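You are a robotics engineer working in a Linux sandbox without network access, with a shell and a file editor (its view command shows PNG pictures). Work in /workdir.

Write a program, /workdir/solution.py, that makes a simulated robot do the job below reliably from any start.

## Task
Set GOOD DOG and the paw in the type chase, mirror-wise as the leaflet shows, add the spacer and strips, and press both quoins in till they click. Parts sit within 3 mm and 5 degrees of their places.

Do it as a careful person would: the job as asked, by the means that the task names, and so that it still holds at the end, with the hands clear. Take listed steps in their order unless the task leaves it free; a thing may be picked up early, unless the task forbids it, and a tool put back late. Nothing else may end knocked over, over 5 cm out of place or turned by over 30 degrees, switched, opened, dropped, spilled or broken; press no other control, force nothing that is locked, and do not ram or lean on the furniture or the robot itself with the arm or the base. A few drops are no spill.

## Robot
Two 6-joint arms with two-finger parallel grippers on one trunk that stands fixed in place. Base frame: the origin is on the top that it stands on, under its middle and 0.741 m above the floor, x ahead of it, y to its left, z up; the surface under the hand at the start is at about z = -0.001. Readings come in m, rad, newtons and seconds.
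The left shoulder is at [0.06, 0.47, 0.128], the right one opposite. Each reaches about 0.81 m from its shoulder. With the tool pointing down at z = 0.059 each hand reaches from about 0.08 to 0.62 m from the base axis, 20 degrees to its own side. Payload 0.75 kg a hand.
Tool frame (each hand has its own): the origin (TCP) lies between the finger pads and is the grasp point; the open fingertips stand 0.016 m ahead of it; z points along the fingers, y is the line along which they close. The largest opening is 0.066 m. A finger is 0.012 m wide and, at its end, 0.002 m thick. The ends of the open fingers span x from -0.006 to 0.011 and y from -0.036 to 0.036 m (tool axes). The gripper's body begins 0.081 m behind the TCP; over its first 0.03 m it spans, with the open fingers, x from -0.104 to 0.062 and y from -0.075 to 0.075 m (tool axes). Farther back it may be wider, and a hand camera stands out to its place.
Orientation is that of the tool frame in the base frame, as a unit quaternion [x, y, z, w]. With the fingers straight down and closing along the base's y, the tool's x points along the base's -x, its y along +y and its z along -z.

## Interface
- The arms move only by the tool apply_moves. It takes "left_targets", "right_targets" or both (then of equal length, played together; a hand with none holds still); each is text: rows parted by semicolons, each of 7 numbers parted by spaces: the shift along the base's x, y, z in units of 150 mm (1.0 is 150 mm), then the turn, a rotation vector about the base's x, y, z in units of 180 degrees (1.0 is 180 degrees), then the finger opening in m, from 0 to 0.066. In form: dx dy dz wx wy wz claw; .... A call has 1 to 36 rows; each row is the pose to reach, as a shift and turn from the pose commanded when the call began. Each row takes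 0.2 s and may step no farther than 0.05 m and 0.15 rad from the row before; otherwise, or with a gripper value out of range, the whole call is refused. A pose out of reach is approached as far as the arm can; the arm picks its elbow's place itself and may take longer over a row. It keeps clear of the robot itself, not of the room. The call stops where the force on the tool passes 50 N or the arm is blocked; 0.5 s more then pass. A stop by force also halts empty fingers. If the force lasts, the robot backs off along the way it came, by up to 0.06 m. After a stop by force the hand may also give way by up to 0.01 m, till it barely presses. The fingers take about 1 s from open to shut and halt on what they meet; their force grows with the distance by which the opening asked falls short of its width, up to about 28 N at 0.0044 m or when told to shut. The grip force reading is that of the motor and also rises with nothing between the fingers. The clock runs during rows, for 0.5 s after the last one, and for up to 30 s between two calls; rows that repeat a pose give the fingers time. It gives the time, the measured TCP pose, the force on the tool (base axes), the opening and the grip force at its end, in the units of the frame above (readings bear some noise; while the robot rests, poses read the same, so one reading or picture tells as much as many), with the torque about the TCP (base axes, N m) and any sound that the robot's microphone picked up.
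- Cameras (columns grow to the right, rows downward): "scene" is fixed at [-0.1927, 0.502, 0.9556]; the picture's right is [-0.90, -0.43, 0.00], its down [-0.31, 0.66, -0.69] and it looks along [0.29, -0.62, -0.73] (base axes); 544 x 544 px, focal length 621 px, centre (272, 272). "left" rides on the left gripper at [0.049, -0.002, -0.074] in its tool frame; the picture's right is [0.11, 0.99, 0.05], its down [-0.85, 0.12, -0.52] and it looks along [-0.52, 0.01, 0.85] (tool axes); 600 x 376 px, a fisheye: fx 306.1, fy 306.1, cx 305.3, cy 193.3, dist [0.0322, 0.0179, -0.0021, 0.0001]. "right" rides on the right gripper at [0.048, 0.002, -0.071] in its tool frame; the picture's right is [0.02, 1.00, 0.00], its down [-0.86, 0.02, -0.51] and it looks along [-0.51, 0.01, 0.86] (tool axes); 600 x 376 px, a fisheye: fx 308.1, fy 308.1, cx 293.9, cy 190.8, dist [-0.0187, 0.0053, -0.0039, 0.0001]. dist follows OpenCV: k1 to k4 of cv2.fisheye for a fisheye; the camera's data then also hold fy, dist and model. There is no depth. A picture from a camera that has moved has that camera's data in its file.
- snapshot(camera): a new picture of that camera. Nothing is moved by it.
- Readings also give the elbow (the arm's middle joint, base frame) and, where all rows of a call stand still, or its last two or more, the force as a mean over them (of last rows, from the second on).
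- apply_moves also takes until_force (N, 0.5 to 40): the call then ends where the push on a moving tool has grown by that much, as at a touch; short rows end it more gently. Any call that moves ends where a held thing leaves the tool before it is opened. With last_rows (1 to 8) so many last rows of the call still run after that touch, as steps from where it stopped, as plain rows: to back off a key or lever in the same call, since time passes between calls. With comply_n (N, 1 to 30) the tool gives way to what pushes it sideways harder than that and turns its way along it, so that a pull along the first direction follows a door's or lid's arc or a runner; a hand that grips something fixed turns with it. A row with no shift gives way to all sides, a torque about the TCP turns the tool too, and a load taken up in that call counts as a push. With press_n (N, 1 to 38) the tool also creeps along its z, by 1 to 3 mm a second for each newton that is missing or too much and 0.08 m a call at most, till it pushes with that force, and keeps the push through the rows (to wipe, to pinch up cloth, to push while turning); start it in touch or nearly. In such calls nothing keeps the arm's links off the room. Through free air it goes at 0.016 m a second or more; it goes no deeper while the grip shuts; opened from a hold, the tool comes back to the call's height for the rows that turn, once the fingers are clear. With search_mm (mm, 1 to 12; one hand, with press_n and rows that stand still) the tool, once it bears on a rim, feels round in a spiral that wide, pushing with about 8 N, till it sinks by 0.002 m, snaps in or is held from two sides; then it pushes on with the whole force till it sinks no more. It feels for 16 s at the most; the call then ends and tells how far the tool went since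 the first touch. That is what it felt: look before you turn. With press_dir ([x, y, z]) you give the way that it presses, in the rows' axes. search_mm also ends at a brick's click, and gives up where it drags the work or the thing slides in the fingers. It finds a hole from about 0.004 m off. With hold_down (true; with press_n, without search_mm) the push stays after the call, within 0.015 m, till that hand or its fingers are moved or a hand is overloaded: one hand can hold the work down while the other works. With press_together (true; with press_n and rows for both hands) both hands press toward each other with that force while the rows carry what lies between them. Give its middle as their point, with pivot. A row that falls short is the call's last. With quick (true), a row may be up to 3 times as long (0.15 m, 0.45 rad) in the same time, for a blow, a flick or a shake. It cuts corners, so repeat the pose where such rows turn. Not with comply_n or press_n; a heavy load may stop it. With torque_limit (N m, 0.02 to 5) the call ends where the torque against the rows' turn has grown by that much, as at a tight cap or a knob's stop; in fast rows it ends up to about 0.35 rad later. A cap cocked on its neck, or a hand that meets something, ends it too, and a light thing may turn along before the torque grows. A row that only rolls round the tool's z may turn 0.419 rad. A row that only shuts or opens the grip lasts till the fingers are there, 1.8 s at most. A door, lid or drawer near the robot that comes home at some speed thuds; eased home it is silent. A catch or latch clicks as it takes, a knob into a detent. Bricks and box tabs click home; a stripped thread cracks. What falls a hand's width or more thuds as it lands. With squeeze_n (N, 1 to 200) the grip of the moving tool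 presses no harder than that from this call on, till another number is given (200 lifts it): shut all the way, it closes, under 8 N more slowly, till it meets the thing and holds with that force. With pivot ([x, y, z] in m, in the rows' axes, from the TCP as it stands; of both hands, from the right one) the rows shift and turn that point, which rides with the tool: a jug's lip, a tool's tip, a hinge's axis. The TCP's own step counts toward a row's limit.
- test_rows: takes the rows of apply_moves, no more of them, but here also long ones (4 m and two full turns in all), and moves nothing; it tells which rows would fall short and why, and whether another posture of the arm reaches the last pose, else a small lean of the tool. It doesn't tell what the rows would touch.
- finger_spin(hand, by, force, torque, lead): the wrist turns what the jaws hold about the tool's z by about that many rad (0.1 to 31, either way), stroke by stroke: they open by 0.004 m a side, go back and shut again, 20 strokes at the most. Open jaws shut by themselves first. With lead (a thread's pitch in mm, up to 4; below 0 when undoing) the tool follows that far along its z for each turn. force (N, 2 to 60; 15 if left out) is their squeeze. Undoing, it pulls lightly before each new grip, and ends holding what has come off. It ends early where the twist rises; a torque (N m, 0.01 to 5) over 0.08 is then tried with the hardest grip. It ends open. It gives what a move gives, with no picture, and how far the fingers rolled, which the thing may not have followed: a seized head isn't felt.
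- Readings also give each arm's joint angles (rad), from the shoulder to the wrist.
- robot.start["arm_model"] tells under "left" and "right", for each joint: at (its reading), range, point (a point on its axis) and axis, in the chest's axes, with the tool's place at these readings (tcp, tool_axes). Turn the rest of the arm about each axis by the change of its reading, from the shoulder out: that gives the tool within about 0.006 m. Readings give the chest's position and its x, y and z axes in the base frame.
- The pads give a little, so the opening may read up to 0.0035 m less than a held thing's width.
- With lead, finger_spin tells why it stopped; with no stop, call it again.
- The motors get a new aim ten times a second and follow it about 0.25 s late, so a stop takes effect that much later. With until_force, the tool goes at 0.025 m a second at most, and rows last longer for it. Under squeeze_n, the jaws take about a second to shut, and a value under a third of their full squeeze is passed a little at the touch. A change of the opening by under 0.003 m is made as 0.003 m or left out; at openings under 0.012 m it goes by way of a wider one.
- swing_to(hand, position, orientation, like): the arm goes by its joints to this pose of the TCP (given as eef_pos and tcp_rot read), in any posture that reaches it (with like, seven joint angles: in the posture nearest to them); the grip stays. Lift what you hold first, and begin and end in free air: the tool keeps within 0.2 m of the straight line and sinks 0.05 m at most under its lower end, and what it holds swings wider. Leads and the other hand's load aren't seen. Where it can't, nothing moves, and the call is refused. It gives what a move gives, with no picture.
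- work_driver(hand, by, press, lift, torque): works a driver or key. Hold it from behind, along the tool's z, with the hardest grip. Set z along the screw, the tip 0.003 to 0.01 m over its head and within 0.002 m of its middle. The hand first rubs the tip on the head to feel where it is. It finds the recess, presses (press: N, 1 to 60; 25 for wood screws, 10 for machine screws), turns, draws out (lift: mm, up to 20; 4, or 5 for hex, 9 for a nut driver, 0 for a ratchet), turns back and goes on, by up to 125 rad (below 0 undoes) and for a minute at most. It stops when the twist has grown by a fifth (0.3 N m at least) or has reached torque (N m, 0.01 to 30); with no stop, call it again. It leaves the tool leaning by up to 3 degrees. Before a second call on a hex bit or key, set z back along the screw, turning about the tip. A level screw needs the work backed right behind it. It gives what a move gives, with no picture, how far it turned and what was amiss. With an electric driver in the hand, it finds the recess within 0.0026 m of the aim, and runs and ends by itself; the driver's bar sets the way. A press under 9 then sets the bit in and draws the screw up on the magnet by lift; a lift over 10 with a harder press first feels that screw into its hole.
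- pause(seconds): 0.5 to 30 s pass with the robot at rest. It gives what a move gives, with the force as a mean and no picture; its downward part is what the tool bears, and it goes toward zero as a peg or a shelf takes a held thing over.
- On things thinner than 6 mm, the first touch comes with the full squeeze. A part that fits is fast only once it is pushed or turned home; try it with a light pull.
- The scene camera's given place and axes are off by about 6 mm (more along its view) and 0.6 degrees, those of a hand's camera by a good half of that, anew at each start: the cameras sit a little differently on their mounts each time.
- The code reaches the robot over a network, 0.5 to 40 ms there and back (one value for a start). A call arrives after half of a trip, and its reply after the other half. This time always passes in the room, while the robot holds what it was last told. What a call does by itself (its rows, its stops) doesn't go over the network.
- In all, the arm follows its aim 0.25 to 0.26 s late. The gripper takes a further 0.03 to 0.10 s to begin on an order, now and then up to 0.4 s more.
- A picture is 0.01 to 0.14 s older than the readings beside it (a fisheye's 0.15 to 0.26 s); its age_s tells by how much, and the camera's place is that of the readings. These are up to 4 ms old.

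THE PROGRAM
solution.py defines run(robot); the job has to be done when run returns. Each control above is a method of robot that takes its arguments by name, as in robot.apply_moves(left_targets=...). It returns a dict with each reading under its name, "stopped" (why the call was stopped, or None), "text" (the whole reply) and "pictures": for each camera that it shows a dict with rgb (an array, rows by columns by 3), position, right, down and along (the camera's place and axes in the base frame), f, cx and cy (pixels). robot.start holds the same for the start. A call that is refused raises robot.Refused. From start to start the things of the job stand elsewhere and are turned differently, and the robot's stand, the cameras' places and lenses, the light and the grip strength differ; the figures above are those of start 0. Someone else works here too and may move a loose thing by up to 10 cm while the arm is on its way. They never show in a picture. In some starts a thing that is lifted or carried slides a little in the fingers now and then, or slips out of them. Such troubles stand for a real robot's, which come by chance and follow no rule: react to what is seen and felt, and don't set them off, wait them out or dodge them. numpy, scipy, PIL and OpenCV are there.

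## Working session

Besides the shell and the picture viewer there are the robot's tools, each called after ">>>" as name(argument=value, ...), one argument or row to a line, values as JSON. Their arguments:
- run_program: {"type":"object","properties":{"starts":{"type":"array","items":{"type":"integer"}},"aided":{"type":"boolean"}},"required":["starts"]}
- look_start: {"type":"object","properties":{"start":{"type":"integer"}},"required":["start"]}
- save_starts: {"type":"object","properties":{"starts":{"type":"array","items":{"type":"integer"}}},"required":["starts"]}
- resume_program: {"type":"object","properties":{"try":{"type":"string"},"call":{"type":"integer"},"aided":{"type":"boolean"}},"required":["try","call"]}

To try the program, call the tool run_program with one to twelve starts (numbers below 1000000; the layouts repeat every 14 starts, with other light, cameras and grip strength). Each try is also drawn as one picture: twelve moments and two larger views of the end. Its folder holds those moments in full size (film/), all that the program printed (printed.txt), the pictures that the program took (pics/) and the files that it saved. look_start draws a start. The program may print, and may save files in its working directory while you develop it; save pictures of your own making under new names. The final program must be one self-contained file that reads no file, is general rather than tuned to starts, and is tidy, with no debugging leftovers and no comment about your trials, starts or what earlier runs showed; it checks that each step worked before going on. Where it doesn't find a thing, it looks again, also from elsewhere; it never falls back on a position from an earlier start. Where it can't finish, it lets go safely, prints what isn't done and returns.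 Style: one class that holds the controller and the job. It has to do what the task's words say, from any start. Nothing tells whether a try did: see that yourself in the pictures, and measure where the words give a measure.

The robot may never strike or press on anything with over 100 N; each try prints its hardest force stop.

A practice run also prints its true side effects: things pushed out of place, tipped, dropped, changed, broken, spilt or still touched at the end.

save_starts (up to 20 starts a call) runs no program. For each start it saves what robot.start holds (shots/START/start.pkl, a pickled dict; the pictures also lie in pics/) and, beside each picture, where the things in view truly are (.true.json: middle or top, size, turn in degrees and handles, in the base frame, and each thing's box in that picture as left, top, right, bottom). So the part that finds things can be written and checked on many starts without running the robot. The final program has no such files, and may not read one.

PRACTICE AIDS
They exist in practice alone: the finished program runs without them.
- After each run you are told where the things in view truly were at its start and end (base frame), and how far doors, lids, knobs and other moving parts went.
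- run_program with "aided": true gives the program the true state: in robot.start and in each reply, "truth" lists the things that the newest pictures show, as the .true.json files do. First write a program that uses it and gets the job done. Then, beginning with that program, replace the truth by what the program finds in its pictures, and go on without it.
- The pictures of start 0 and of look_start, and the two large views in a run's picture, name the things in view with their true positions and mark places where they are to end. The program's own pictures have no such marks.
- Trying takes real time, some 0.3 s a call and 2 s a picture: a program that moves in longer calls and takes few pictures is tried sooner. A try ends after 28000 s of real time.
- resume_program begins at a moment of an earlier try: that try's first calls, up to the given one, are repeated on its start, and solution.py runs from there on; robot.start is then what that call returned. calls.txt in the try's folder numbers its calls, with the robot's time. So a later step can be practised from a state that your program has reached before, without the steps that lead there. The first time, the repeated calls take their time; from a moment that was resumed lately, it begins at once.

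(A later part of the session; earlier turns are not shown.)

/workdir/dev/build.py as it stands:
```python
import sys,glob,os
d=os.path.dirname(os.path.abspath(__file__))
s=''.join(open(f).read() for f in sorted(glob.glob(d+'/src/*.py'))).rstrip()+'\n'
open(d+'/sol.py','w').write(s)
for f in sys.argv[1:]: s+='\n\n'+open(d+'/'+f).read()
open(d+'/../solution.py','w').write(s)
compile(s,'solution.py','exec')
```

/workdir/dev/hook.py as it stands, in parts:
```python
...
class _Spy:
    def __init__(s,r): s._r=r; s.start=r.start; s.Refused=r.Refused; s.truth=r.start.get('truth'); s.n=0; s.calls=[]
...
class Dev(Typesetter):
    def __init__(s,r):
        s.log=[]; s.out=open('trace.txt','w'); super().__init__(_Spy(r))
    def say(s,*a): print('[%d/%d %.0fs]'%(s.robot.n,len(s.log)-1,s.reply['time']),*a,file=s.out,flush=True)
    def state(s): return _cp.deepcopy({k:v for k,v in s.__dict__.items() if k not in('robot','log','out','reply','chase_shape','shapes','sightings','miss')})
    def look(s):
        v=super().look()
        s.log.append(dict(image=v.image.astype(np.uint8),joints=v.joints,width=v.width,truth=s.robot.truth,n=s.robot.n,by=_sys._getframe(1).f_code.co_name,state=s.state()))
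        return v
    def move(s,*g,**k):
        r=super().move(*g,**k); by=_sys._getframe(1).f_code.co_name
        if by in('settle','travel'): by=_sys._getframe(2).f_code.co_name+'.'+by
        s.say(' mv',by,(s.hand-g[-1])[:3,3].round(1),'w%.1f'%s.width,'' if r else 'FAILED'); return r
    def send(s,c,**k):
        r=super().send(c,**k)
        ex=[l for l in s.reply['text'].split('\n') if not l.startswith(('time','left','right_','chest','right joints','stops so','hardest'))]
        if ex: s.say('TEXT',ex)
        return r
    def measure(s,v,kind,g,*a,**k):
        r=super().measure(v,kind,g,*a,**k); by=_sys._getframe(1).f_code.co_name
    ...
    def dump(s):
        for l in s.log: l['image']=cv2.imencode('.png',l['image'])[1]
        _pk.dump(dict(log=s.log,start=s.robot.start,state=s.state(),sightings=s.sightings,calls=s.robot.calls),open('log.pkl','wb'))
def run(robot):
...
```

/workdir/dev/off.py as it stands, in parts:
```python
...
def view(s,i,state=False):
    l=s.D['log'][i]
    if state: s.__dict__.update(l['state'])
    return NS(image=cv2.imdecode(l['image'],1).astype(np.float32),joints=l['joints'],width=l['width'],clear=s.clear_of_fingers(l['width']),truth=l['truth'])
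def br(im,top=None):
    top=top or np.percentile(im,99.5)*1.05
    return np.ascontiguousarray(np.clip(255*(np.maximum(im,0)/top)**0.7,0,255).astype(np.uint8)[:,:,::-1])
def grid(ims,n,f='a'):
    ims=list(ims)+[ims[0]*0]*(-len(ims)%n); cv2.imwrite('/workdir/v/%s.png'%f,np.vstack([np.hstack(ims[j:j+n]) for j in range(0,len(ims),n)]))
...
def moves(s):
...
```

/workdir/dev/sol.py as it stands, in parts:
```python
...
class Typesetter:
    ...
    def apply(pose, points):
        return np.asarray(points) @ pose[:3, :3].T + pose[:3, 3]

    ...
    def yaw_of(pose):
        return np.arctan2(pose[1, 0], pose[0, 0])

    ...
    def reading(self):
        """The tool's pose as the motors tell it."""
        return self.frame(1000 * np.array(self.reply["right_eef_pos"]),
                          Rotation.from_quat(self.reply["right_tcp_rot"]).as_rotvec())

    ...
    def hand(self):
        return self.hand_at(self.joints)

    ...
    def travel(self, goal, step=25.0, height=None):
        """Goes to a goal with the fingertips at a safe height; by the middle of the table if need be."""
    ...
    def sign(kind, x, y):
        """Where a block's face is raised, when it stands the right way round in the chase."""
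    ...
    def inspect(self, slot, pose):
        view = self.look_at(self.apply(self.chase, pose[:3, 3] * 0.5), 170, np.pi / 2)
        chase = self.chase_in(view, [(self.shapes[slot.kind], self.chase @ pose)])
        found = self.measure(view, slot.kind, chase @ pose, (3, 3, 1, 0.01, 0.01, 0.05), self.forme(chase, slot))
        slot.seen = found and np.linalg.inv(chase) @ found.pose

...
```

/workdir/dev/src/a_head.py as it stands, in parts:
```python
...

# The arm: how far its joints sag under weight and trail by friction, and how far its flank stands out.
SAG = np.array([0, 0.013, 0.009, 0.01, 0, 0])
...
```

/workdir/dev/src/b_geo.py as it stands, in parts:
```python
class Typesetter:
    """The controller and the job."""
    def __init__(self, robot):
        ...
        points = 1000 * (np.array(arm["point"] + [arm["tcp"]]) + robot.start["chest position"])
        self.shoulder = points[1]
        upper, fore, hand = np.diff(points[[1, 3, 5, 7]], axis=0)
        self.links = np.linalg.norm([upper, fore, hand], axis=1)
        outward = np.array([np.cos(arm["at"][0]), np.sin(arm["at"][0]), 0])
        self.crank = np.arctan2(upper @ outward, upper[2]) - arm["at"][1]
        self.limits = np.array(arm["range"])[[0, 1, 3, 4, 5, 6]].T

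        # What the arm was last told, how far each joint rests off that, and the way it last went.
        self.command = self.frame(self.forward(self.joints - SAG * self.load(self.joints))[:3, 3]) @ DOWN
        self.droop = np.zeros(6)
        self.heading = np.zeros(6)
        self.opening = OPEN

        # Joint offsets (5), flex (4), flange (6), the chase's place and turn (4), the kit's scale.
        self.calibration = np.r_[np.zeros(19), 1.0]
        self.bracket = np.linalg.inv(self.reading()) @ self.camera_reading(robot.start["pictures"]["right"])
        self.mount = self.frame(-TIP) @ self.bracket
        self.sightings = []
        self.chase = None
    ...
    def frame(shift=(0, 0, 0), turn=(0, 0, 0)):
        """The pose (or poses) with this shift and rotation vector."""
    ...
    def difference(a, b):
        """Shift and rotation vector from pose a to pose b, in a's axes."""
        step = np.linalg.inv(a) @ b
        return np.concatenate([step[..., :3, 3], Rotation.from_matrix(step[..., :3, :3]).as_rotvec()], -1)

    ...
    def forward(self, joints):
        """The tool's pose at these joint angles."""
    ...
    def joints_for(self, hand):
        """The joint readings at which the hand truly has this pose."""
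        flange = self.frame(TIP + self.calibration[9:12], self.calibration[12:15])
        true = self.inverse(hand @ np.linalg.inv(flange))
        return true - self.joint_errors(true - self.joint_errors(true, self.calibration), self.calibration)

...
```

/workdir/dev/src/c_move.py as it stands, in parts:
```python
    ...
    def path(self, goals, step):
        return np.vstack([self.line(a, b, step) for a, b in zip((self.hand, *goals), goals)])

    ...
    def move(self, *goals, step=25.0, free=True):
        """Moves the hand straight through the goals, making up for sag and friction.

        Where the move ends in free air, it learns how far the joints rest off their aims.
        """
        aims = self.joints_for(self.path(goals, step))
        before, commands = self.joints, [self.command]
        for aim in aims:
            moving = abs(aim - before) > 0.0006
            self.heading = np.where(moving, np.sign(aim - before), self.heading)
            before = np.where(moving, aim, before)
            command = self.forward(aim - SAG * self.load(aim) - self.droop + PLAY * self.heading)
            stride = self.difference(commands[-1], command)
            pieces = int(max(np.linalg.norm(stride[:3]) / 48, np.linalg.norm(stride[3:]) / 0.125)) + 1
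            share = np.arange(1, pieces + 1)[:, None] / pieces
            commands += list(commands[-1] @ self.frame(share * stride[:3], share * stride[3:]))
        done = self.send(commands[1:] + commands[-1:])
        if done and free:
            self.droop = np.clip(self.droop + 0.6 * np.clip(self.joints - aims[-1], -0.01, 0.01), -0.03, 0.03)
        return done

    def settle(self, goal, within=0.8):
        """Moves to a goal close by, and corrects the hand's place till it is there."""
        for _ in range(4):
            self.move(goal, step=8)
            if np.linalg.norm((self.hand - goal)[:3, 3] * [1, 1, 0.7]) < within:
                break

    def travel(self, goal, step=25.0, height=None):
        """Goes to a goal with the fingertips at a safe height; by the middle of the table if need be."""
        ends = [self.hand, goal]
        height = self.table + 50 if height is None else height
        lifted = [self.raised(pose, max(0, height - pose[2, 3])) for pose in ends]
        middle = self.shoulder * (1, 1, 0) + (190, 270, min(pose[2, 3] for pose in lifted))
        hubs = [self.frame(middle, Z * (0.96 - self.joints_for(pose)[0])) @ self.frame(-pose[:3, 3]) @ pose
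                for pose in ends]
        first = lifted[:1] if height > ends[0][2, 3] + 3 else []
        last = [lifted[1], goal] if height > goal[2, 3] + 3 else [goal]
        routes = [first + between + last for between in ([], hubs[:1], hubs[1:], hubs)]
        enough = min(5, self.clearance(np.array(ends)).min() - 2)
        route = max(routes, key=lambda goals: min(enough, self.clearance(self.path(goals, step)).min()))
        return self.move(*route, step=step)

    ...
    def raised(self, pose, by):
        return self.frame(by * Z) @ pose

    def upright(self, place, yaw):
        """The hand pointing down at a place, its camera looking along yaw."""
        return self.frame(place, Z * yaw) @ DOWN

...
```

```bash
cd /workdir/dev; python3 - <<'E'
p='src/a_head.py'; s=open(p).read()
a=s.index("# The arm: how far"); b=s.index("FLANK =")
s=s[:a]+'''# The arm: how far its joints sag under load, how far they trail by friction without and per load,
# and how far the robot's flank stands out beyond the shoulder.
SAG = np.array([0, 0.014, 0.009, 0.003, 0.006, 0])
PLAY = np.array([0.0025, 0.0025, 0.0035, 0.002, 0.003, 0.002]), np.array([0, 0.009, 0.003, 0, 0, 0])
'''+s[b:]
open(p,'w').write(s)
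p='src/b_geo.py'; s=open(p).read()
s=s.replace("how far each joint rests off that, and the way it last went.","how much more each joint sags and trails, and the way it last went.")
s=s.replace("        self.droop = np.zeros(6)\n","        self.droop, self.trail = np.zeros(6), np.zeros(6)\n")
open(p,'w').write(s)
p='src/c_move.py'; s=open(p).read()
a=s.index("        aims = self.joints_for(self.path"); b=s.index("    def travel")
s=s[:a]+'''        aims = self.joints_for(self.path(goals, step))
        before, commands = self.joints, [self.command]
        moved = np.zeros(6, bool)
        for aim in aims:
            moving = abs(aim - before) > 0.001
            self.heading = np.where(moving, np.sign(aim - before), self.heading)
            before, moved, load = np.where(moving, aim, before), moved | moving, self.load(aim)
            lead = (PLAY[0] + PLAY[1] * abs(load) + self.trail) * self.heading
            command = self.forward(aim - SAG * load - self.droop + lead * np.where(moved, 1, 0.5))
            stride = self.difference(commands[-1], command)
            pieces = int(max(np.linalg.norm(stride[:3]) / (1.5 * step), np.linalg.norm(stride[3:]) / 0.125)) + 1
            share = np.arange(1, pieces + 1)[:, None] / pieces
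            commands += list(commands[-1] @ self.frame(share * stride[:3], share * stride[3:]))
        done = self.send(commands[1:] + commands[-1:])
        if done and free:
            miss = np.clip(self.joints - aims[-1], -0.008, 0.008) * moved
            self.droop = np.clip(self.droop + 0.25 * miss, -0.03, 0.03)
            self.trail = np.clip(self.trail - 0.15 * miss * self.heading, -0.004, 0.004)
        return done

    def settle(self, goal, within=0.8):
        """Moves to a goal close by, and corrects the hand's place till it is there."""
        for step in (6, 2, 2, 2):
            self.move(goal, step=step)
            if np.linalg.norm((self.hand - goal)[:3, 3] * [1, 1, 0.7]) < within:
                break

'''+s[b:]
open(p,'w').write(s)
E
cat > x3.py <<'E'
def main(s):
    rng=np.random.default_rng(0); R={}
    def mv(name,g,step):
        Typesetter.move(s,g,step=step); R.setdefault(name,[]).append(np.r_[(s.hand-g)[:3,3],s.difference(g,s.hand)[3:]*1000])
    for i in range(42):
        g=s.upright((300+rng.uniform(-40,40),-150+rng.uniform(-50,50),100),1.5+rng.uniform(-.3,.3)); k=i%3
        mv('travel',g,25)
        mv('corr%d'%k,g,(1,2.5,8)[k]); mv('corrb%d'%k,g,(1,2.5,8)[k]); k=(i//3)%3
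        mv('down%d'%k,s.raised(g,-13),(1.5,3,6)[k]); mv('downb%d'%k,s.raised(g,-26),(1.5,3,6)[k])
        if i==5: R.clear()
    for k in sorted(R): s.say(k,'mean',np.mean(R[k],0),'rms',np.sqrt(np.mean(np.square(R[k]),0)))
    s.say(s.droop*1000,s.trail*1000)
E
python3 build.py hook.py x3.py
```

```text
(no output)
```

>>> run_program(
  starts=[0],
  aided=true,
)

```text
start 0: the program ran to its end; ended at 429 s after 210 calls; force stops 0; side effects: none; picture: runs/012_start0/film.png
truly, at the start (base frame, m): letter d block middle [0.051, -0.312, 0.011], turned -123.0 degrees; letter o block middle [0.186, -0.051, 0.011], turned 4.0 degrees; letter o block middle [0.133, -0.235, 0.011], turned 125.0 degrees; letter g block middle [0.165, 0.053, 0.011], turned -81.0 degrees; paw type block middle [0.085, -0.152, 0.011], turned 91.0 degrees; letter g block middle [0.233, 0.0, 0.011], turned -164.0 degrees; letter o block middle [0.109, -0.053, 0.011], turned -102.0 degrees; letter d block middle [0.232, -0.398, 0.011], turned -2.0 degrees; blue line spacer middle [0.334, 0.039, 0.008], turned -100.0 degrees; short wooden strip middle [0.196, -0.267, 0.008], turned -66.0 degrees; long wooden strip middle [0.39, 0.029, 0.008], turned -82.0 degrees; short quoin middle [0.391, -0.221, 0.011], turned -68.0 degrees; long quoin middle [0.31, -0.426, 0.011], turned -102.0 degrees; carousel deck middle [0.322, 0.398, 0.093], turned -93.0 degrees; carousel ceiling middle [0.431, 0.577, 0.015], turned -93.0 degrees; carousel pole middle [0.243, 0.55, 0.061], turned -93.0 degrees
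truly, at the end (base frame, m): letter d block middle [0.051, -0.312, 0.011], turned -123.0 degrees; letter o block middle [0.186, -0.051, 0.011], turned 4.0 degrees; letter o block middle [0.133, -0.235, 0.011], turned 125.0 degrees; letter g block middle [0.165, 0.053, 0.011], turned -81.0 degrees; paw type block middle [0.085, -0.152, 0.011], turned 91.0 degrees; letter g block middle [0.233, 0.0, 0.011], turned -164.0 degrees; letter o block middle [0.109, -0.053, 0.011], turned -102.0 degrees; letter d block middle [0.232, -0.398, 0.011], turned -2.0 degrees; blue line spacer middle [0.334, 0.039, 0.008], turned -100.0 degrees; short wooden strip middle [0.196, -0.267, 0.008], turned -66.0 degrees; long wooden strip middle [0.39, 0.029, 0.008], turned -82.0 degrees; short quoin middle [0.391, -0.221, 0.011], turned -68.0 degrees; long quoin middle [0.31, -0.426, 0.011], turned -102.0 degrees; carousel deck middle [0.322, 0.398, 0.093], turned -93.0 degrees; carousel ceiling middle [0.431, 0.577, 0.015], turned -93.0 degrees; carousel pole middle [0.243, 0.55, 0.061], turned -93.0 degrees
real 173 cpu 1 looks 0
```

```bash
cd /workdir/runs; cat 012_start0/trace.txt
```

```text
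[210/-1 429s] corr0 mean [ 0.12  0.04  0.39  0.71 -1.05  0.55] rms [0.46 0.54 1.06 2.44 2.52 2.73]
[210/-1 429s] corr1 mean [-0.1   0.24  0.39  0.14 -1.18  2.3 ] rms [0.81 0.75 1.12 2.09 3.46 3.55]
[210/-1 429s] corr2 mean [ 0.11 -0.41 -0.16 -0.5   0.52 -1.59] rms [0.55 0.99 0.89 2.17 2.51 2.53]
[210/-1 429s] corrb0 mean [-0.1  -0.21 -0.2  -0.77  0.6  -1.22] rms [0.49 0.58 0.98 2.08 1.83 2.8 ]
[210/-1 429s] corrb1 mean [-0.04 -0.1   0.35  0.4  -1.02  1.47] rms [0.53 0.38 0.7  1.62 2.84 2.65]
[210/-1 429s] corrb2 mean [ 0.27  0.1   0.03  0.04  0.37 -0.64] rms [0.48 0.67 0.45 1.71 1.55 2.5 ]
[210/-1 429s] down0 mean [ 0.05 -0.09 -0.58 -0.04 -0.49 -0.91] rms [0.68 0.7  1.3  2.35 2.61 2.83]
[210/-1 429s] down1 mean [-0.08 -0.23  0.41 -0.32  0.31  0.56] rms [0.53 0.82 0.65 2.63 3.43 2.73]
[210/-1 429s] down2 mean [ 0.09  0.15 -0.41  0.18  0.35 -1.43] rms [0.53 0.56 1.02 2.37 2.32 4.46]
[210/-1 429s] downb0 mean [-0.04 -0.08  0.28  0.72 -0.91  0.05] rms [0.35 0.5  0.74 2.54 2.81 2.93]
[210/-1 429s] downb1 mean [-0.21 -0.12 -0.26 -0.26  1.02  0.9 ] rms [0.69 0.55 0.95 2.23 2.46 3.12]
[210/-1 429s] downb2 mean [-0.13  0.08  0.37 -0.16  0.03  0.8 ] rms [0.51 0.4  1.27 2.44 2.71 3.16]
[210/-1 429s] travel mean [-0.07  0.27 -0.08  0.3   0.08  0.03] rms [0.98 0.92 0.96 2.41 3.56 3.56]
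[210/-1 429s] [ 1.89  1.33  0.26 -2.08 -4.16  2.04] [ 0.43 -0.55  1.36 -0.01  0.61 -1.78]
```

```bash
cd /workdir/dev; cat > res.py <<'E'
# python3 res.py RUN CALL  -> writes st.py (embedded controller state); then build.py hook.py st.py xN.py and resume_program
from off import *
import base64
s=load(sys.argv[1]); n=int(sys.argv[2])
st=[l for l in s.D['log'] if l['n']<=n][-1]['state']
c=s.D['calls'][n-1]
if 'ctl' in s.D: st.update([x for k,x in s.D['ctl'] if k<=n][-1])
else:
    m=[m for m in moves(s) if m.n<=n][-1]; st['command']=s.forward(m.J[-1]); st['droop']=np.zeros(6); st['opening']=66.
open('st.py','w').write('import base64\ndef restore(s): s.__dict__.update(_pk.loads(base64.b64decode(%r)))\n'%base64.b64encode(pickle.dumps(st)))
E
python3 - <<'E'
p='hook.py'; s=open(p).read()
s=s.replace("s.log=[]; s.out","s.log=[]; s.ctl=[]; s.out").replace("'sightings','miss')","'sightings','ctl')")
s=s.replace("        if ex: s.say('TEXT',ex)\n","        if ex: s.say('TEXT',ex)\n        s.ctl.append((s.robot.n,s.state()))\n").replace("calls=s.robot.calls)","calls=s.robot.calls,ctl=s.ctl)")
s=s.replace("super().__init__(_Spy(r))","r=_Spy(r)\n        if 'START0' in globals(): rep=r.start; r.start=START0; super().__init__(r); s.reply=rep; restore(s)\n        else: super().__init__(r)")
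open(p,'w').write(s)
p='res.py'; s=open(p).read()
s+='''S=dict(s.D['start']); S['pictures']={'right':dict(S['pictures']['right'],rgb=None)}
open('st.py','a').write('START0=_pk.loads(base64.b64decode(%r)); START0["pictures"]["right"]["rgb"]=np.zeros((376,600,3))\\n'%base64.b64encode(pickle.dumps(S)))
'''
open(p,'w').write(s)
E
python3 res.py 010_start0 517; cat > x3.py <<'E'
def main(s):
    c=s.command; way=-s.chase[:3,0]
    s.say((np.linalg.inv(s.chase)@s.hand@s.frame(33*Y))[:3,3],(s.command-s.reading())[:3,3])
    for i in range(26):
        s.send([s.frame(way*(i+1))@c]); s.say((np.linalg.inv(s.chase)@s.hand@s.frame(33*Y))[:3,3],s.reply['right_contact_force'],s.width)
        if s.reply['stopped']: break
E
python3 build.py hook.py st.py x3.py
```

```text
(no output)
```

>>> resume_program(
  try="010_start0",
  call=517,
  aided=true,
)

```text
start 0: the program ran to its end; ended at 878 s after 26 calls; force stops 0; side effects: type foot stick is still touched; picture: runs/013_start0/film.png
truly, at the start (base frame, m): letter d block middle [0.051, -0.312, 0.011], turned -123.0 degrees; letter o block middle [0.186, -0.051, 0.011], turned 4.0 degrees; letter o block middle [0.133, -0.235, 0.011], turned 125.0 degrees; letter g block middle [0.165, 0.053, 0.011], turned -81.0 degrees; paw type block middle [0.085, -0.152, 0.011], turned 91.0 degrees; letter g block middle [0.233, 0.0, 0.011], turned -164.0 degrees; letter o block middle [0.109, -0.053, 0.011], turned -102.0 degrees; letter d block middle [0.232, -0.398, 0.011], turned -2.0 degrees; blue line spacer middle [0.334, 0.039, 0.008], turned -100.0 degrees; short wooden strip middle [0.196, -0.267, 0.008], turned -66.0 degrees; long wooden strip middle [0.39, 0.029, 0.008], turned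 -82.0 degrees; short quoin middle [0.391, -0.221, 0.011], turned -68.0 degrees; long quoin middle [0.31, -0.426, 0.011], turned -102.0 degrees; carousel deck middle [0.322, 0.398, 0.093], turned -93.0 degrees; carousel ceiling middle [0.431, 0.577, 0.015], turned -93.0 degrees; carousel pole middle [0.243, 0.55, 0.061], turned -93.0 degrees
truly, at the end (base frame, m): letter d block middle [0.287, -0.165, 0.018], turned -93.0 degrees; letter o block middle [0.329, -0.113, 0.018], turned -93.0 degrees; letter o block middle [0.328, -0.14, 0.018], turned 87.0 degrees; letter g block middle [0.29, -0.114, 0.018], turned -93.0 degrees; paw type block middle [0.291, -0.088, 0.018], turned -93.0 degrees; letter g block middle [0.327, -0.166, 0.018], turned -93.0 degrees; letter o block middle [0.289, -0.14, 0.018], turned -93.0 degrees; letter d block middle [0.331, -0.089, 0.018], turned -93.0 degrees; blue line spacer middle [0.309, -0.127, 0.014], turned -93.0 degrees; short wooden strip middle [0.306, -0.185, 0.014], turned -3.0 degrees; long wooden strip middle [0.268, -0.132, 0.014], turned -93.0 degrees; short quoin middle [0.391, -0.221, 0.011], turned -68.0 degrees; long quoin middle [0.31, -0.426, 0.011], turned -102.0 degrees; carousel deck middle [0.322, 0.398, 0.093], turned -93.0 degrees; carousel ceiling middle [0.431, 0.577, 0.015], turned -93.0 degrees; carousel pole middle [0.243, 0.55, 0.061], turned -93.0 degrees
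real 13 cpu 0 looks 0
```

```bash
cd /workdir/runs; cat 013*/trace.txt
```

```text
[0/-1 859s] [ 68.25 -25.1   13.63] [-1.61  2.64  8.81]
[1/-1 860s] [ 67.89 -26.38  13.64] [3.0, 3.4, -2.6] 65.9
[2/-1 861s] [ 67.89 -26.38  13.64] [4.0, 3.2, -3.2] 65.9
[3/-1 862s] [ 67.4  -27.06  13.76] [1.2, 0.3, -3.6] 65.9
[4/-1 862s] [ 67.22 -27.51  13.66] [-0.9, -1.7, -2.8] 65.9
[5/-1 863s] [ 66.87 -28.14  13.65] [-0.4, -1.7, -2.5] 65.9
[6/-1 864s] [ 66.58 -28.26  13.75] [-2.6, -2.2, -1.3] 65.9
[7/-1 864s] [ 65.07 -29.37  14.25] [-1.9, -3.4, -2.5] 65.9
[8/-1 865s] [ 64.48 -28.43  15.11] [-2.8, -4.0, -1.8] 65.9
[9/-1 866s] [ 63.13 -27.34  16.36] [-3.4, -4.0, -0.7] 65.9
[10/-1 866s] [ 61.7  -28.01  16.24] [-2.9, -4.7, 0.2] 65.9
[11/-1 867s] [ 60.02 -27.78  16.25] [-2.4, -4.1, -0.1] 65.9
[12/-1 868s] [ 59.92 -27.68  16.15] [-3.0, -4.0, 0.8] 65.9
[13/-1 869s] [ 58.44 -28.09  15.87] [-3.4, -4.9, 0.2] 65.9
[14/-1 869s] [ 56.55 -28.14  16.83] [-3.7, -4.6, 0.4] 65.9
[15/-1 870s] [ 56.35 -27.93  16.53] [-3.5, -5.0, -0.4] 65.9
[16/-1 871s] [ 55.47 -29.04  15.87] [-3.6, -4.4, -1.3] 65.9
[17/-1 871s] [ 54.28 -27.72  16.64] [-3.4, -4.8, 0.6] 65.9
[18/-1 872s] [ 53.71 -28.55  16.44] [-1.8, -4.9, 0.5] 65.9
[19/-1 873s] [ 52.36 -28.81  16.34] [-4.5, -4.7, 0.9] 65.9
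[20/-1 874s] [ 52.36 -28.81  16.34] [-3.3, -5.7, 0.0] 65.9
[21/-1 874s] [ 50.53 -28.89  17.03] [-3.9, -4.1, -0.5] 65.9
[22/-1 875s] [ 49.81 -28.31  16.93] [-3.1, -3.9, -0.3] 65.9
[23/-1 876s] [ 49.77 -28.34  16.76] [-2.9, -5.1, 0.0] 65.9
[24/-1 876s] [ 49.43 -28.26  15.71] [-3.0, -7.0, 0.3] 65.9
[25/-1 877s] [ 49.32 -28.1   15.62] [-4.0, -6.3, -0.2] 65.9
[26/-1 878s] [ 49.39 -28.05  15.44] [-4.2, -8.0, -0.1] 65.9
```

```bash
cd /workdir/dev; python3 - <<'E'
from off import *
s=load('010_start0'); c=s.D['calls'][517]; print(c[0]); 
for r in c[2]['right_targets'].split(';'): r=np.array(r.split(),float); print((r[:3]*150).round(1),(r[3:6]*3141).round(1),end='; ')
print(c[3]['right_contact_force'],c[3]['right_eef_pos'],s.D['calls'][516][3]['right_eef_pos'])
open('x3.py','w').write('''
def main(s):
    h=s.hand; way=-s.chase[:3,0]
    s.reply=s.robot.apply_moves(right_targets=%r); s.say(s.reply['stopped'],s.reply['right_contact_force'],(np.linalg.inv(s.chase)@s.hand@s.frame(33*Y))[:3,3])
    s.reply=s.robot.apply_moves(right_targets='0 0.1 0 0 0 0 .066',until_force=3); s.say(s.reply['stopped']); s.command=s.reading()
    snd=s.send
    for step in (1.5,3,5,1.5,3,5):
        s.move(h,step=8); s.send=lambda c: snd(c,until_force=14)
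        s.move(s.frame(way*23)@h,step=step,free=False); s.send=snd; s.say(step,s.reply['right_contact_force'],(np.linalg.inv(s.chase)@s.hand@s.frame(33*Y))[:3,3])
'''%c[2]['right_targets'])
E
python3 build.py hook.py st.py x3.py
```

```text
518
[ 3.   6.1 -4.7] [-8.   5.9 -1.1]; [ 3.1  9.2 -4.6] [-7.2  5.6 -0.6]; [ 3.1 12.2 -4.6] [-6.3  5.2 -0.2]; [ 3.2 15.2 -4.5] [-5.4  4.9  0.3]; [ 3.3 18.2 -4.5] [-4.6  4.5  0.7]; [ 3.3 21.2 -4.4] [-3.8  4.2  1.2]; [ 3.4 22.9 -4.4] [-3.3  4.   1.4]; [ 3.4 23.9 -4.4] [-3.   3.9  1.5]; [ 3.4 24.2 -4.4] [-2.9  3.9  1.6]; [ 3.4 24.2 -4.4] [-2.9  3.9  1.6]; [1.0, 0.6, 6.3] [0.2632, -0.1793, 0.041] [0.2604, -0.1812, 0.0418]
```

>>> resume_program(
  try="010_start0",
  call=517,
)

```text
start 0: the program crashed; ended at 870 s after 5 calls; force stops 1, the hardest at 50 N; side effects: the hand isn't clear of type o; picture: runs/014_start0/film.png
truly, at the start (base frame, m): letter d block middle [0.051, -0.312, 0.011], turned -123.0 degrees; letter o block middle [0.186, -0.051, 0.011], turned 4.0 degrees; letter o block middle [0.133, -0.235, 0.011], turned 125.0 degrees; letter g block middle [0.165, 0.053, 0.011], turned -81.0 degrees; paw type block middle [0.085, -0.152, 0.011], turned 91.0 degrees; letter g block middle [0.233, 0.0, 0.011], turned -164.0 degrees; letter o block middle [0.109, -0.053, 0.011], turned -102.0 degrees; letter d block middle [0.232, -0.398, 0.011], turned -2.0 degrees; blue line spacer middle [0.334, 0.039, 0.008], turned -100.0 degrees; short wooden strip middle [0.196, -0.267, 0.008], turned -66.0 degrees; long wooden strip middle [0.39, 0.029, 0.008], turned -82.0 degrees; short quoin middle [0.391, -0.221, 0.011], turned -68.0 degrees; long quoin middle [0.31, -0.426, 0.011], turned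 -102.0 degrees; carousel deck middle [0.322, 0.398, 0.093], turned -93.0 degrees; carousel ceiling middle [0.431, 0.577, 0.015], turned -93.0 degrees; carousel pole middle [0.243, 0.55, 0.061], turned -93.0 degrees
truly, at the end (base frame, m): letter d block middle [0.287, -0.165, 0.018], turned -93.0 degrees; letter o block middle [0.329, -0.113, 0.018], turned -93.0 degrees; letter o block middle [0.328, -0.14, 0.018], turned 87.0 degrees; letter g block middle [0.29, -0.114, 0.018], turned -93.0 degrees; paw type block middle [0.291, -0.088, 0.018], turned -93.0 degrees; letter g block middle [0.327, -0.166, 0.018], turned -93.0 degrees; letter o block middle [0.289, -0.14, 0.018], turned -93.0 degrees; letter d block middle [0.331, -0.089, 0.018], turned -93.0 degrees; blue line spacer middle [0.309, -0.127, 0.014], turned -93.0 degrees; short wooden strip middle [0.306, -0.185, 0.014], turned -3.0 degrees; long wooden strip middle [0.268, -0.137, 0.014], turned -93.0 degrees; short quoin middle [0.391, -0.221, 0.011], turned -68.0 degrees; long quoin middle [0.31, -0.426, 0.011], turned -102.0 degrees; carousel deck middle [0.322, 0.398, 0.093], turned -93.0 degrees; carousel ceiling middle [0.431, 0.577, 0.015], turned -93.0 degrees; carousel pole middle [0.243, 0.55, 0.061], turned -93.0 degrees
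ile "<frozen runpy>", line 88, in _run_code
  File "solution.py", line 1115, in run
    s.dump(); print('real %.0f cpu %.0f looks %d'%(_tm.time()-t,_tm.process_time()-c,len(s.log)))
    ~~~~~~^^
  File "solution.py", line 1110, in dump
    _pk.dump(dict(log=s.log,start=s.robot.start,state=s.state(),sightings=s.sightings,calls=s.robot.calls,ctl=s.ctl),open('log.pkl','wb'))
                                                      ~~~~~~~^^
  File "solution.py", line 1084, in state
    def state(s): return _cp.deepcopy({k:v for k,v in s.__dict__.items() if k not in('robot','log','out','reply','chase_shape','shapes','sightings','ctl')})
                         ~~~~~~~~~~~~^^^^^^^^^^^^^^^^^^^^^^^^^^^^^^^^^^^^^^^^^^^^^^^^^^^^^^^^^^^^^^^^^^^^^^^^^^^^^^^^^^^^^^^^^^^^^^^^^^^^^^^^^^^^^^^^^^^^^^^
    y = copier(x, memo)
    y[deepcopy(key, memo)] = deepcopy(value, memo)
                             ~~~~~~~~^^^^^^^^^^^^^
    y = copier(x, memo)
    return type(x)(x.__func__, deepcopy(x.__self__, memo))
                               ~~~~~~~~^^^^^^^^^^^^^^^^^^
    y = _reconstruct(x, memo, *rv)
    state = deepcopy(state, memo)
    y = copier(x, memo)
    y[deepcopy(key, memo)] = deepcopy(value, memo)
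                             ~~~~~~~~^^^^^^^^^^^^^
    rv = reductor(4)
TypeError: cannot pickle 'TextIOWrapper' instances
```

```bash
cd /workdir/runs; cat 014*/trace.txt | cut -c1-250
```

```text
[1/-1 862s] stopped in row 9 (right hand): the force on the tool passed its limit at 50 N (the readings are from after the stop); the commanded pose is now the measured one [0.3, 0.4, 6.3] [ 67.2  -25.87  13.31]
[2/-1 863s] stopped in row 1 (right hand): the force on the tool changed by as much as was asked; the commanded pose now lies on the row's line, as far along as the tool got
[3/-1 864s]  mv main [1.7 2.6 5. ] w65.9 
[4/-1 868s]  mv main [3.7 0.8 5.1] w65.9 
[4/-1 868s] 1.5 [-5.4, -9.2, 8.0] [ 44.24 -21.11  18.26]
```

```bash
cd /workdir/dev; cat > x3.py <<'E'
def main(s):
    h=s.hand; way=-s.chase[:3,0]
    for step in (1.5,3,3,3,4,4,5,5,7):
        s.move(h,step=8); s.settle(h)
        Typesetter.move(s,s.frame(way*(21+step))@h,step=step,free=False); s.say('STEP',step,s.reply['right_contact_force'],(np.linalg.inv(s.chase)@s.hand@s.frame(33*Y))[:3,3])
E
python3 build.py hook.py st.py x3.py
```

```text
(no output)
```

>>> resume_program(
  try="010_start0",
  call=517,
)

```text
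start 0: the program ran to its end; ended at 922 s after 36 calls; force stops 7, the hardest at 52 N; side effects: the hand isn't clear of type o; picture: runs/015_start0/film.png
truly, at the start (base frame, m): letter d block middle [0.051, -0.312, 0.011], turned -123.0 degrees; letter o block middle [0.186, -0.051, 0.011], turned 4.0 degrees; letter o block middle [0.133, -0.235, 0.011], turned 125.0 degrees; letter g block middle [0.165, 0.053, 0.011], turned -81.0 degrees; paw type block middle [0.085, -0.152, 0.011], turned 91.0 degrees; letter g block middle [0.233, 0.0, 0.011], turned -164.0 degrees; letter o block middle [0.109, -0.053, 0.011], turned -102.0 degrees; letter d block middle [0.232, -0.398, 0.011], turned -2.0 degrees; blue line spacer middle [0.334, 0.039, 0.008], turned -100.0 degrees; short wooden strip middle [0.196, -0.267, 0.008], turned -66.0 degrees; long wooden strip middle [0.39, 0.029, 0.008], turned -82.0 degrees; short quoin middle [0.391, -0.221, 0.011], turned -68.0 degrees; long quoin middle [0.31, -0.426, 0.011], turned -102.0 degrees; carousel deck middle [0.322, 0.398, 0.093], turned -93.0 degrees; carousel ceiling middle [0.431, 0.577, 0.015], turned -93.0 degrees; carousel pole middle [0.243, 0.55, 0.061], turned -93.0 degrees
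truly, at the end (base frame, m): letter d block middle [0.287, -0.165, 0.018], turned -93.0 degrees; letter o block middle [0.329, -0.113, 0.018], turned -93.0 degrees; letter o block middle [0.328, -0.14, 0.018], turned 87.0 degrees; letter g block middle [0.29, -0.114, 0.018], turned -93.0 degrees; paw type block middle [0.291, -0.088, 0.018], turned -93.0 degrees; letter g block middle [0.327, -0.166, 0.018], turned -93.0 degrees; letter o block middle [0.289, -0.14, 0.018], turned -93.0 degrees; letter d block middle [0.331, -0.089, 0.018], turned -93.0 degrees; blue line spacer middle [0.309, -0.127, 0.014], turned -93.0 degrees; short wooden strip middle [0.306, -0.185, 0.014], turned -3.0 degrees; long wooden strip middle [0.268, -0.132, 0.014], turned -93.0 degrees; short quoin middle [0.391, -0.221, 0.011], turned -68.0 degrees; long quoin middle [0.31, -0.426, 0.011], turned -102.0 degrees; carousel deck middle [0.322, 0.398, 0.093], turned -93.0 degrees; carousel ceiling middle [0.431, 0.577, 0.015], turned -93.0 degrees; carousel pole middle [0.243, 0.55, 0.061], turned -93.0 degrees
real 33 cpu 0 looks 0
```

```bash
cd /workdir/runs; grep -v " mv " 015*/trace.txt | cut -c1-150
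```

```text
[5/-1 869s] TEXT ['stopped in row 16 (right hand): the force on the tool passed its limit at 50 N (the readings are from after the stop); the commande
[5/-1 869s] STEP 1.5 [0.3, 0.1, 7.3] [ 67.38 -24.34  13.38]
[11/-1 880s] STEP 3 [-5.8, -12.0, 5.3] [ 49.49 -24.16  12.6 ]
[15/-1 887s] TEXT ['stopped in row 12 (right hand): the force on the tool passed its limit at 50 N (the readings are from after the stop); the command
[15/-1 887s] STEP 3 [0.2, -0.2, 5.8] [ 66.   -24.53  13.49]
[19/-1 894s] TEXT ['stopped in row 11 (right hand): the force on the tool passed its limit at 50 N (the readings are from after the stop); the command
[19/-1 894s] STEP 3 [0.3, 1.0, 5.4] [ 67.23 -24.44  13.47]
[22/-1 900s] STEP 4 [-5.4, -13.7, 4.9] [ 49.24 -24.83  11.53]
[26/-1 907s] TEXT ['stopped in row 9 (right hand): the force on the tool passed its limit at 52 N (the readings are from after the stop); the commande
[26/-1 907s] STEP 4 [0.7, -0.4, 6.6] [ 65.84 -25.99  13.31]
[30/-1 913s] TEXT ['stopped in row 7 (right hand): the force on the tool passed its limit at 50 N (the readings are from after the stop); the commande
[30/-1 913s] STEP 5 [1.6, 0.8, 5.6] [ 68.29 -24.87  13.51]
[33/-1 917s] TEXT ['stopped in row 8 (right hand): the force on the tool passed its limit at 50 N (the readings are from after the stop); the commande
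[33/-1 917s] STEP 5 [0.4, 0.3, 4.3] [ 65.62 -25.25  13.46]
[36/-1 922s] TEXT ['stopped in row 6 (right hand): the force on the tool passed its limit at 50 N (the readings are from after the stop); the commande
[36/-1 922s] STEP 7 [0.3, 1.8, 6.7] [ 67.47 -24.89  13.52]
```

```bash
cd /workdir/dev; cat > x3.py <<'E'
def main(s):
    h=s.hand; way=-s.chase[:3,0]; side=s.chase[:3,1]
    def rep(*a): s.say(*a,'STOP' if s.reply['stopped'] else '',s.reply['right_contact_force'],(np.linalg.inv(s.chase)@s.hand@s.frame(33*Y))[:3,3],s.width,s.reply['right_grip_force'])
    Typesetter.move(s,s.frame(way*17)@h,step=2,free=False); rep('near')
    for i in range(12):
        s.send([s.frame(way)@s.command]); rep(i)
        if s.reply['stopped']: break
    for dy,dz,over in [(0,0,1),(0,0,2),(0,0,4),(-4,0,4),(-4,0,4),(0,2.5,4),(0,2.5,4),(40,0,4),(40,0,4),(40,0,8)]:
        g=s.frame(side*dy+dz*Z)@h
        s.move(g,step=8); s.settle(g)
        Typesetter.move(s,s.frame(way*(18.5+over))@g,step=3,free=False); rep('PUSH',dy,dz,over)
E
python3 build.py hook.py st.py x3.py
```

```text
(no output)
```

>>> resume_program(
  try="010_start0",
  call=517,
)

```text
start 0: the program ran to its end; ended at 949 s after 50 calls; force stops 2, the hardest at 50 N; side effects: type side stick is still touched; picture: runs/016_start0/film.png
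truly, at the start (base frame, m): letter d block middle [0.051, -0.312, 0.011], turned -123.0 degrees; letter o block middle [0.186, -0.051, 0.011], turned 4.0 degrees; letter o block middle [0.133, -0.235, 0.011], turned 125.0 degrees; letter g block middle [0.165, 0.053, 0.011], turned -81.0 degrees; paw type block middle [0.085, -0.152, 0.011], turned 91.0 degrees; letter g block middle [0.233, 0.0, 0.011], turned -164.0 degrees; letter o block middle [0.109, -0.053, 0.011], turned -102.0 degrees; letter d block middle [0.232, -0.398, 0.011], turned -2.0 degrees; blue line spacer middle [0.334, 0.039, 0.008], turned -100.0 degrees; short wooden strip middle [0.196, -0.267, 0.008], turned -66.0 degrees; long wooden strip middle [0.39, 0.029, 0.008], turned -82.0 degrees; short quoin middle [0.391, -0.221, 0.011], turned -68.0 degrees; long quoin middle [0.31, -0.426, 0.011], turned -102.0 degrees; carousel deck middle [0.322, 0.398, 0.093], turned -93.0 degrees; carousel ceiling middle [0.431, 0.577, 0.015], turned -93.0 degrees; carousel pole middle [0.243, 0.55, 0.061], turned -93.0 degrees
truly, at the end (base frame, m): letter d block middle [0.287, -0.165, 0.018], turned -93.0 degrees; letter o block middle [0.329, -0.113, 0.018], turned -93.0 degrees; letter o block middle [0.328, -0.14, 0.018], turned 87.0 degrees; letter g block middle [0.29, -0.114, 0.018], turned -93.0 degrees; paw type block middle [0.291, -0.088, 0.018], turned -93.0 degrees; letter g block middle [0.327, -0.166, 0.018], turned -93.0 degrees; letter o block middle [0.289, -0.14, 0.018], turned -93.0 degrees; letter d block middle [0.331, -0.088, 0.018], turned -93.0 degrees; blue line spacer middle [0.309, -0.127, 0.014], turned -93.0 degrees; short wooden strip middle [0.306, -0.185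, 0.014], turned -3.0 degrees; long wooden strip middle [0.268, -0.132, 0.014], turned -93.0 degrees; short quoin middle [0.391, -0.221, 0.011], turned -68.0 degrees; long quoin middle [0.31, -0.426, 0.011], turned -102.0 degrees; carousel deck middle [0.322, 0.398, 0.093], turned -93.0 degrees; carousel ceiling middle [0.431, 0.577, 0.015], turned -93.0 degrees; carousel pole middle [0.243, 0.55, 0.061], turned -93.0 degrees
real 48 cpu 0 looks 0
```

```bash
cd /workdir/runs; grep -v " mv \|TEXT" 016*/trace.txt | cut -c1-150
```

```text
[1/-1 863s] near  [-18.1, -32.8, 28.1] [ 68.13 -24.52  13.19] 66.10000000000001 0.1
[2/-1 863s] 0  [-18.8, -33.6, 28.4] [ 68.13 -24.52  13.19] 66.10000000000001 0.5
[3/-1 864s] 1 STOP [0.3, -0.7, 5.2] [ 68.04 -24.86  13.37] 65.9 0.0
[9/-1 875s] PUSH 0 0 1  [-3.5, -5.1, 1.9] [ 49.78 -24.6   13.83] 65.9 0.1
[13/-1 882s] PUSH 0 0 2  [-17.5, -33.3, 24.7] [ 67.43 -24.32  13.22] 66.10000000000001 0.5
[16/-1 888s] PUSH 0 0 4  [-18.4, -34.5, 24.6] [ 67.45 -24.01  13.15] 66.10000000000001 0.2
[22/-1 898s] PUSH -4 0 4  [-5.3, -9.9, 2.5] [ 49.23 -29.26  12.98] 65.9 0.0
[25/-1 904s] PUSH -4 0 4 STOP [0.8, 0.1, 6.1] [ 67.74 -28.83  13.47] 65.9 0.0
[30/-1 913s] PUSH 0 2.5 4  [-6.5, -9.4, 2.5] [ 49.21 -24.18  15.32] 65.9 0.4
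[35/-1 922s] PUSH 0 2.5 4  [-4.7, -7.8, 2.6] [ 49.56 -25.58  15.82] 65.9 0.1
[41/-1 932s] PUSH 40 0 4  [-5.6, -9.8, 2.7] [49.35 15.73 12.43] 65.9 0.0
[45/-1 940s] PUSH 40 0 4  [-17.2, -30.4, 24.7] [68.23 16.3  13.3 ] 66.10000000000001 0.2
[50/-1 949s] PUSH 40 0 8  [-6.5, -12.1, 4.4] [49.19 17.07 11.74] 65.9 0.2
```

```bash
cd /workdir/dev
python3 res.py 010_start0 578; cat > x3.py <<'E'
def main(s):
    s.opening=0
    for slot,yaw in zip(s.slots[-2:],(np.pi/2,0)):
        top=s.upright(s.apply(s.chase,slot.seen[:3,3]+Z*11*s.scale),s.yaw_of(s.chase)+np.pi/2+yaw)
        s.travel(s.raised(top,15)); s.settle(s.raised(top,4)); s.move(s.raised(top,-1),step=2,free=False)
        s.look()
        for f in (5,10,16,22,28,34):
            s.send([s.command]*6,press_n=f); s.say(f,(s.hand-top)[:3,3],s.reply['right_contact_force'],[k for k in s.reply if not k.startswith(('left','right','chest'))])
        s.look()
        r=s.reading(); s.send([s.raised(s.command,k*10) for k in (1,2,3,4,4)]); s.say('up',(s.reading()-r)[:3,3],(s.reading()-s.command)[:3,3])
        s.command=s.forward(s.joints-SAG*s.load(s.joints)*1.8)
        s.inspect(slot,slot.seen)
E
python3 build.py hook.py st.py x3.py
```

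```text
(no output)
```

>>> resume_program(
  try="010_start0",
  call=578,
  aided=true,
)

```text
start 0: the program ran to its end; ended at 979 s after 17 calls; force stops 1, the hardest at 50 N; side effects: none; picture: runs/017_start0/film.png
truly, at the start (base frame, m): letter d block middle [0.051, -0.312, 0.011], turned -123.0 degrees; letter o block middle [0.186, -0.051, 0.011], turned 4.0 degrees; letter o block middle [0.133, -0.235, 0.011], turned 125.0 degrees; letter g block middle [0.165, 0.053, 0.011], turned -81.0 degrees; paw type block middle [0.085, -0.152, 0.011], turned 91.0 degrees; letter g block middle [0.233, 0.0, 0.011], turned -164.0 degrees; letter o block middle [0.109, -0.053, 0.011], turned -102.0 degrees; letter d block middle [0.232, -0.398, 0.011], turned -2.0 degrees; blue line spacer middle [0.334, 0.039, 0.008], turned -100.0 degrees; short wooden strip middle [0.196, -0.267, 0.008], turned -66.0 degrees; long wooden strip middle [0.39, 0.029, 0.008], turned -82.0 degrees; short quoin middle [0.391, -0.221, 0.011], turned -68.0 degrees; long quoin middle [0.31, -0.426, 0.011], turned -102.0 degrees; carousel deck middle [0.322, 0.398, 0.093], turned -93.0 degrees; carousel ceiling middle [0.431, 0.577, 0.015], turned -93.0 degrees; carousel pole middle [0.243, 0.55, 0.061], turned -93.0 degrees
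truly, at the end (base frame, m): letter d block middle [0.287, -0.165, 0.018], turned -93.0 degrees; letter o block middle [0.329, -0.113, 0.018], turned -93.0 degrees; letter o block middle [0.328, -0.14, 0.018], turned 87.0 degrees; letter g block middle [0.29, -0.114, 0.018], turned -93.0 degrees; paw type block middle [0.291, -0.088, 0.018], turned -93.0 degrees; letter g block middle [0.327, -0.166, 0.018], turned -93.0 degrees; letter o block middle [0.289, -0.14, 0.018], turned -93.0 degrees; letter d block middle [0.331, -0.089, 0.018], turned -93.0 degrees; blue line spacer middle [0.309, -0.127, 0.014], turned -93.0 degrees; short wooden strip middle [0.306, -0.185, 0.014], turned -3.0 degrees; long wooden strip middle [0.268, -0.132, 0.014], turned -93.0 degrees; short quoin middle [0.304, -0.201, 0.018], turned -93.0 degrees; long quoin middle [0.253, -0.127, 0.018], turned -93.0 degrees; carousel deck middle [0.322, 0.398, 0.093], turned -93.0 degrees; carousel ceiling middle [0.431, 0.577, 0.015], turned -93.0 degrees; carousel pole middle [0.243, 0.55, 0.061], turned -93.0 degrees
Traceback (most recent call last):
  File "solution.py", line 1113, in run
    try: main(s)
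         ~~~~^^^
  File "solution.py", line 1126, in main
    top=s.upright(s.apply(s.chase,slot.seen[:3,3]+Z*11*s.scale),s.yaw_of(s.chase)+np.pi/2+yaw)
                                  ~~~~~~~~~^^^^^^
TypeError: 'NoneType' object is not subscriptable

real 17 cpu 0 looks 3
```

```bash
cd /workdir/runs; cat 017*/trace.txt | cut -c1-250
```

```text
[1/-1 956s]  mv main.travel [3.5 1.9 4.5] w0.0 
[2/-1 958s]  mv main.settle [2.1 1.6 3.2] w0.0 
[3/-1 960s]  mv main.settle [2.4 0.7 3.2] w0.0 
[4/-1 961s]  mv main.settle [2.3 0.4 2.8] w0.0 
[5/-1 963s]  mv main.settle [2.5 0.  1.7] w0.0 
[6/-1 965s]  mv main [2.5 1.6 1.8] w0.0 
[8/0 966s] 5 [2.65 1.57 0.84] [1.6, 1.1, 7.4] ['stopped', 'text', 'time', 'stops so far', 'truth', 'pictures']
[9/0 968s] 10 [3.22 1.79 1.02] [2.8, 2.1, 13.0] ['stopped', 'text', 'time', 'stops so far', 'truth', 'pictures']
[10/0 970s] 16 [3.44 2.05 0.91] [-0.2, -1.4, 17.9] ['stopped', 'text', 'time', 'stops so far', 'truth', 'pictures']
[11/0 972s] 22 [3.47 2.04 0.9 ] [-2.5, -2.8, 22.0] ['stopped', 'text', 'time', 'stops so far', 'truth', 'pictures']
[12/0 973s] 28 [3.41 2.04 0.89] [-4.1, -4.0, 28.8] ['stopped', 'text', 'time', 'stops so far', 'truth', 'pictures']
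[13/0 975s] 34 [3.27 2.87 0.89] [-5.2, -6.1, 34.9] ['stopped', 'text', 'time', 'stops so far', 'truth', 'pictures']
[15/1 977s] up [-4.6 -5.8 15. ] [ -0.57  -2.3  -20.68]
[16/1 979s]  mv look_at.travel [-2.6  0.5 -2.7] w0.0 
[17/2 979s] meas inspect short quoin ('0.98/1.00', '-0.0 0.4 0.1 -0.0 -0.0 -0.1')
```

```bash
cd /workdir/dev; cat > t3.py <<'E'
from off import *
for d in ['010_start0','010_start3','017_start0']:
    s=load(d); print(d,s.scale,{k for c in s.D['calls'] for k in c[3] if not k.startswith(('left_','right_','chest'))},[c[0] for c in s.D['calls'] if 'click' in c[3]['text']])
    print([(t['name'][:12],t['foot_top_z']) for t in s.D['log'][-1]['truth'][6:13]])
    print([(t['name'][:12],t['foot_top_z']) for t in s.D['log'][0]['truth'][-9:-3]])
s=load('017_start0'); ims=[br(view(s,i).image) for i in (0,1)]
s=load('010_start3'); ims+=[br(view(s,i).image) for i in (57,60)]
grid(ims,2)
E
python3 t3.py; cat ../runs/017_start0/printed.txt | head -3; cat leaf.py | head -30
```

```text
010_start0 1.0369340695028837 {'stops so far', 'taken', 'stopped in row 9 (right hand)', 'stopped', 'text', 'time', "right joints allow a turn about the tool's z of"} []
[('letter o blo', [0.005, 0.03]), ('letter d blo', [0.005, 0.03]), ('blue line sp', [0.005, 0.023]), ('short wooden', [0.005, 0.023]), ('long wooden ', [0.005, 0.023]), ('short quoin', [0.007, 0.03]), ('long quoin', [0.007, 0.03])]
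[('letter d blo', [-0.001, 0.023]), ('blue line sp', [-0.001, 0.017]), ('short wooden', [-0.001, 0.017]), ('long wooden ', [-0.001, 0.017]), ('short quoin', [-0.001, 0.022]), ('long quoin', [-0.001, 0.022])]
010_start3 1.077938090089531 {'taken', 'stopped', 'text', 'time', "right joints allow a turn about the tool's z of"} []
[('letter o blo', [0.004, 0.029]), ('letter d blo', [0.004, 0.029]), ('blue line sp', [0.004, 0.022]), ('short wooden', [0.004, 0.022]), ('long wooden ', [0.004, 0.022]), ('short quoin', [0.005, 0.029]), ('long quoin', [0.005, 0.029])]
[('letter d blo', [-0.003, 0.022]), ('blue line sp', [-0.003, 0.015]), ('short wooden', [-0.003, 0.015]), ('long wooden ', [-0.003, 0.015]), ('short quoin', [-0.003, 0.021]), ('long quoin', [-0.003, 0.021])]
017_start0 1.0369340695028837 {'stops so far', 'taken', 'stopped', 'text', 'time', "right joints allow a turn about the tool's z of"} []
[('letter o blo', [0.005, 0.03]), ('letter d blo', [0.005, 0.03]), ('blue line sp', [0.005, 0.023]), ('short wooden', [0.005, 0.023]), ('long wooden ', [0.005, 0.023]), ('short quoin', [0.007, 0.03]), ('long quoin', [0.007, 0.03])]
[('letter d blo', [0.005, 0.03]), ('blue line sp', [0.005, 0.023]), ('short wooden', [0.005, 0.023]), ('long wooden ', [0.005, 0.023]), ('short quoin', [0.006, 0.03]), ('long quoin', [0.007, 0.03])]
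Traceback (most recent call last):
  File "solution.py", line 1113, in run
    try: main(s)
from cam import *
def view(c,uv,fov,n=(700,560),normal=(np.cos(.5),0,-np.sin(.5))):
    d=rays(c,[[599-uv[0],375-uv[1]]])[0]; nn=np.array(normal)
    r=np.cross(nn,[0,0,1]); r/=np.linalg.norm(r); dn=np.cross(nn,r)
    x,y=np.meshgrid(np.linspace(-1,1,n[0])*fov,np.linspace(-1,1,n[1])*fov*n[1]/n[0])
    P=np.array(c['position'])+d+x.reshape(-1,1)*r+y.reshape(-1,1)*dn
    m=proj(c,P).reshape(n[1],n[0],2).astype(np.float32)
    im=cv2.remap(c['rgb'],m,None,cv2.INTER_CUBIC)
    return np.clip(255*(im/170.)**0.7,0,255).astype(np.uint8)[:,:,::-1]
L=lambda k:load('../runs/003_start0/pics/%03d_right'%k)
a=view(L(21),(335,175),0.3); b=view(L(23),(315,165),0.3); c=view(L(16),(305,245),.33); d=view(L(16),(150,245),.28)
cv2.imwrite('../v/a.png',np.vstack([np.hstack([a,b]),np.hstack([c,d])]))
n=(500,400)
ims=[view(L(7),(315,95),.25,n),view(L(4),(325,95),.25,n),view(L(2),(345,115),.25,n),view(L(7),(180,215),.25,n),view(L(16),(305,115),.28,n),view(L(14),(320,115),.28,n)]
cv2.imwrite('../v/b.png',np.vstack([np.hstack(ims[:3]),np.hstack(ims[3:])]))
```

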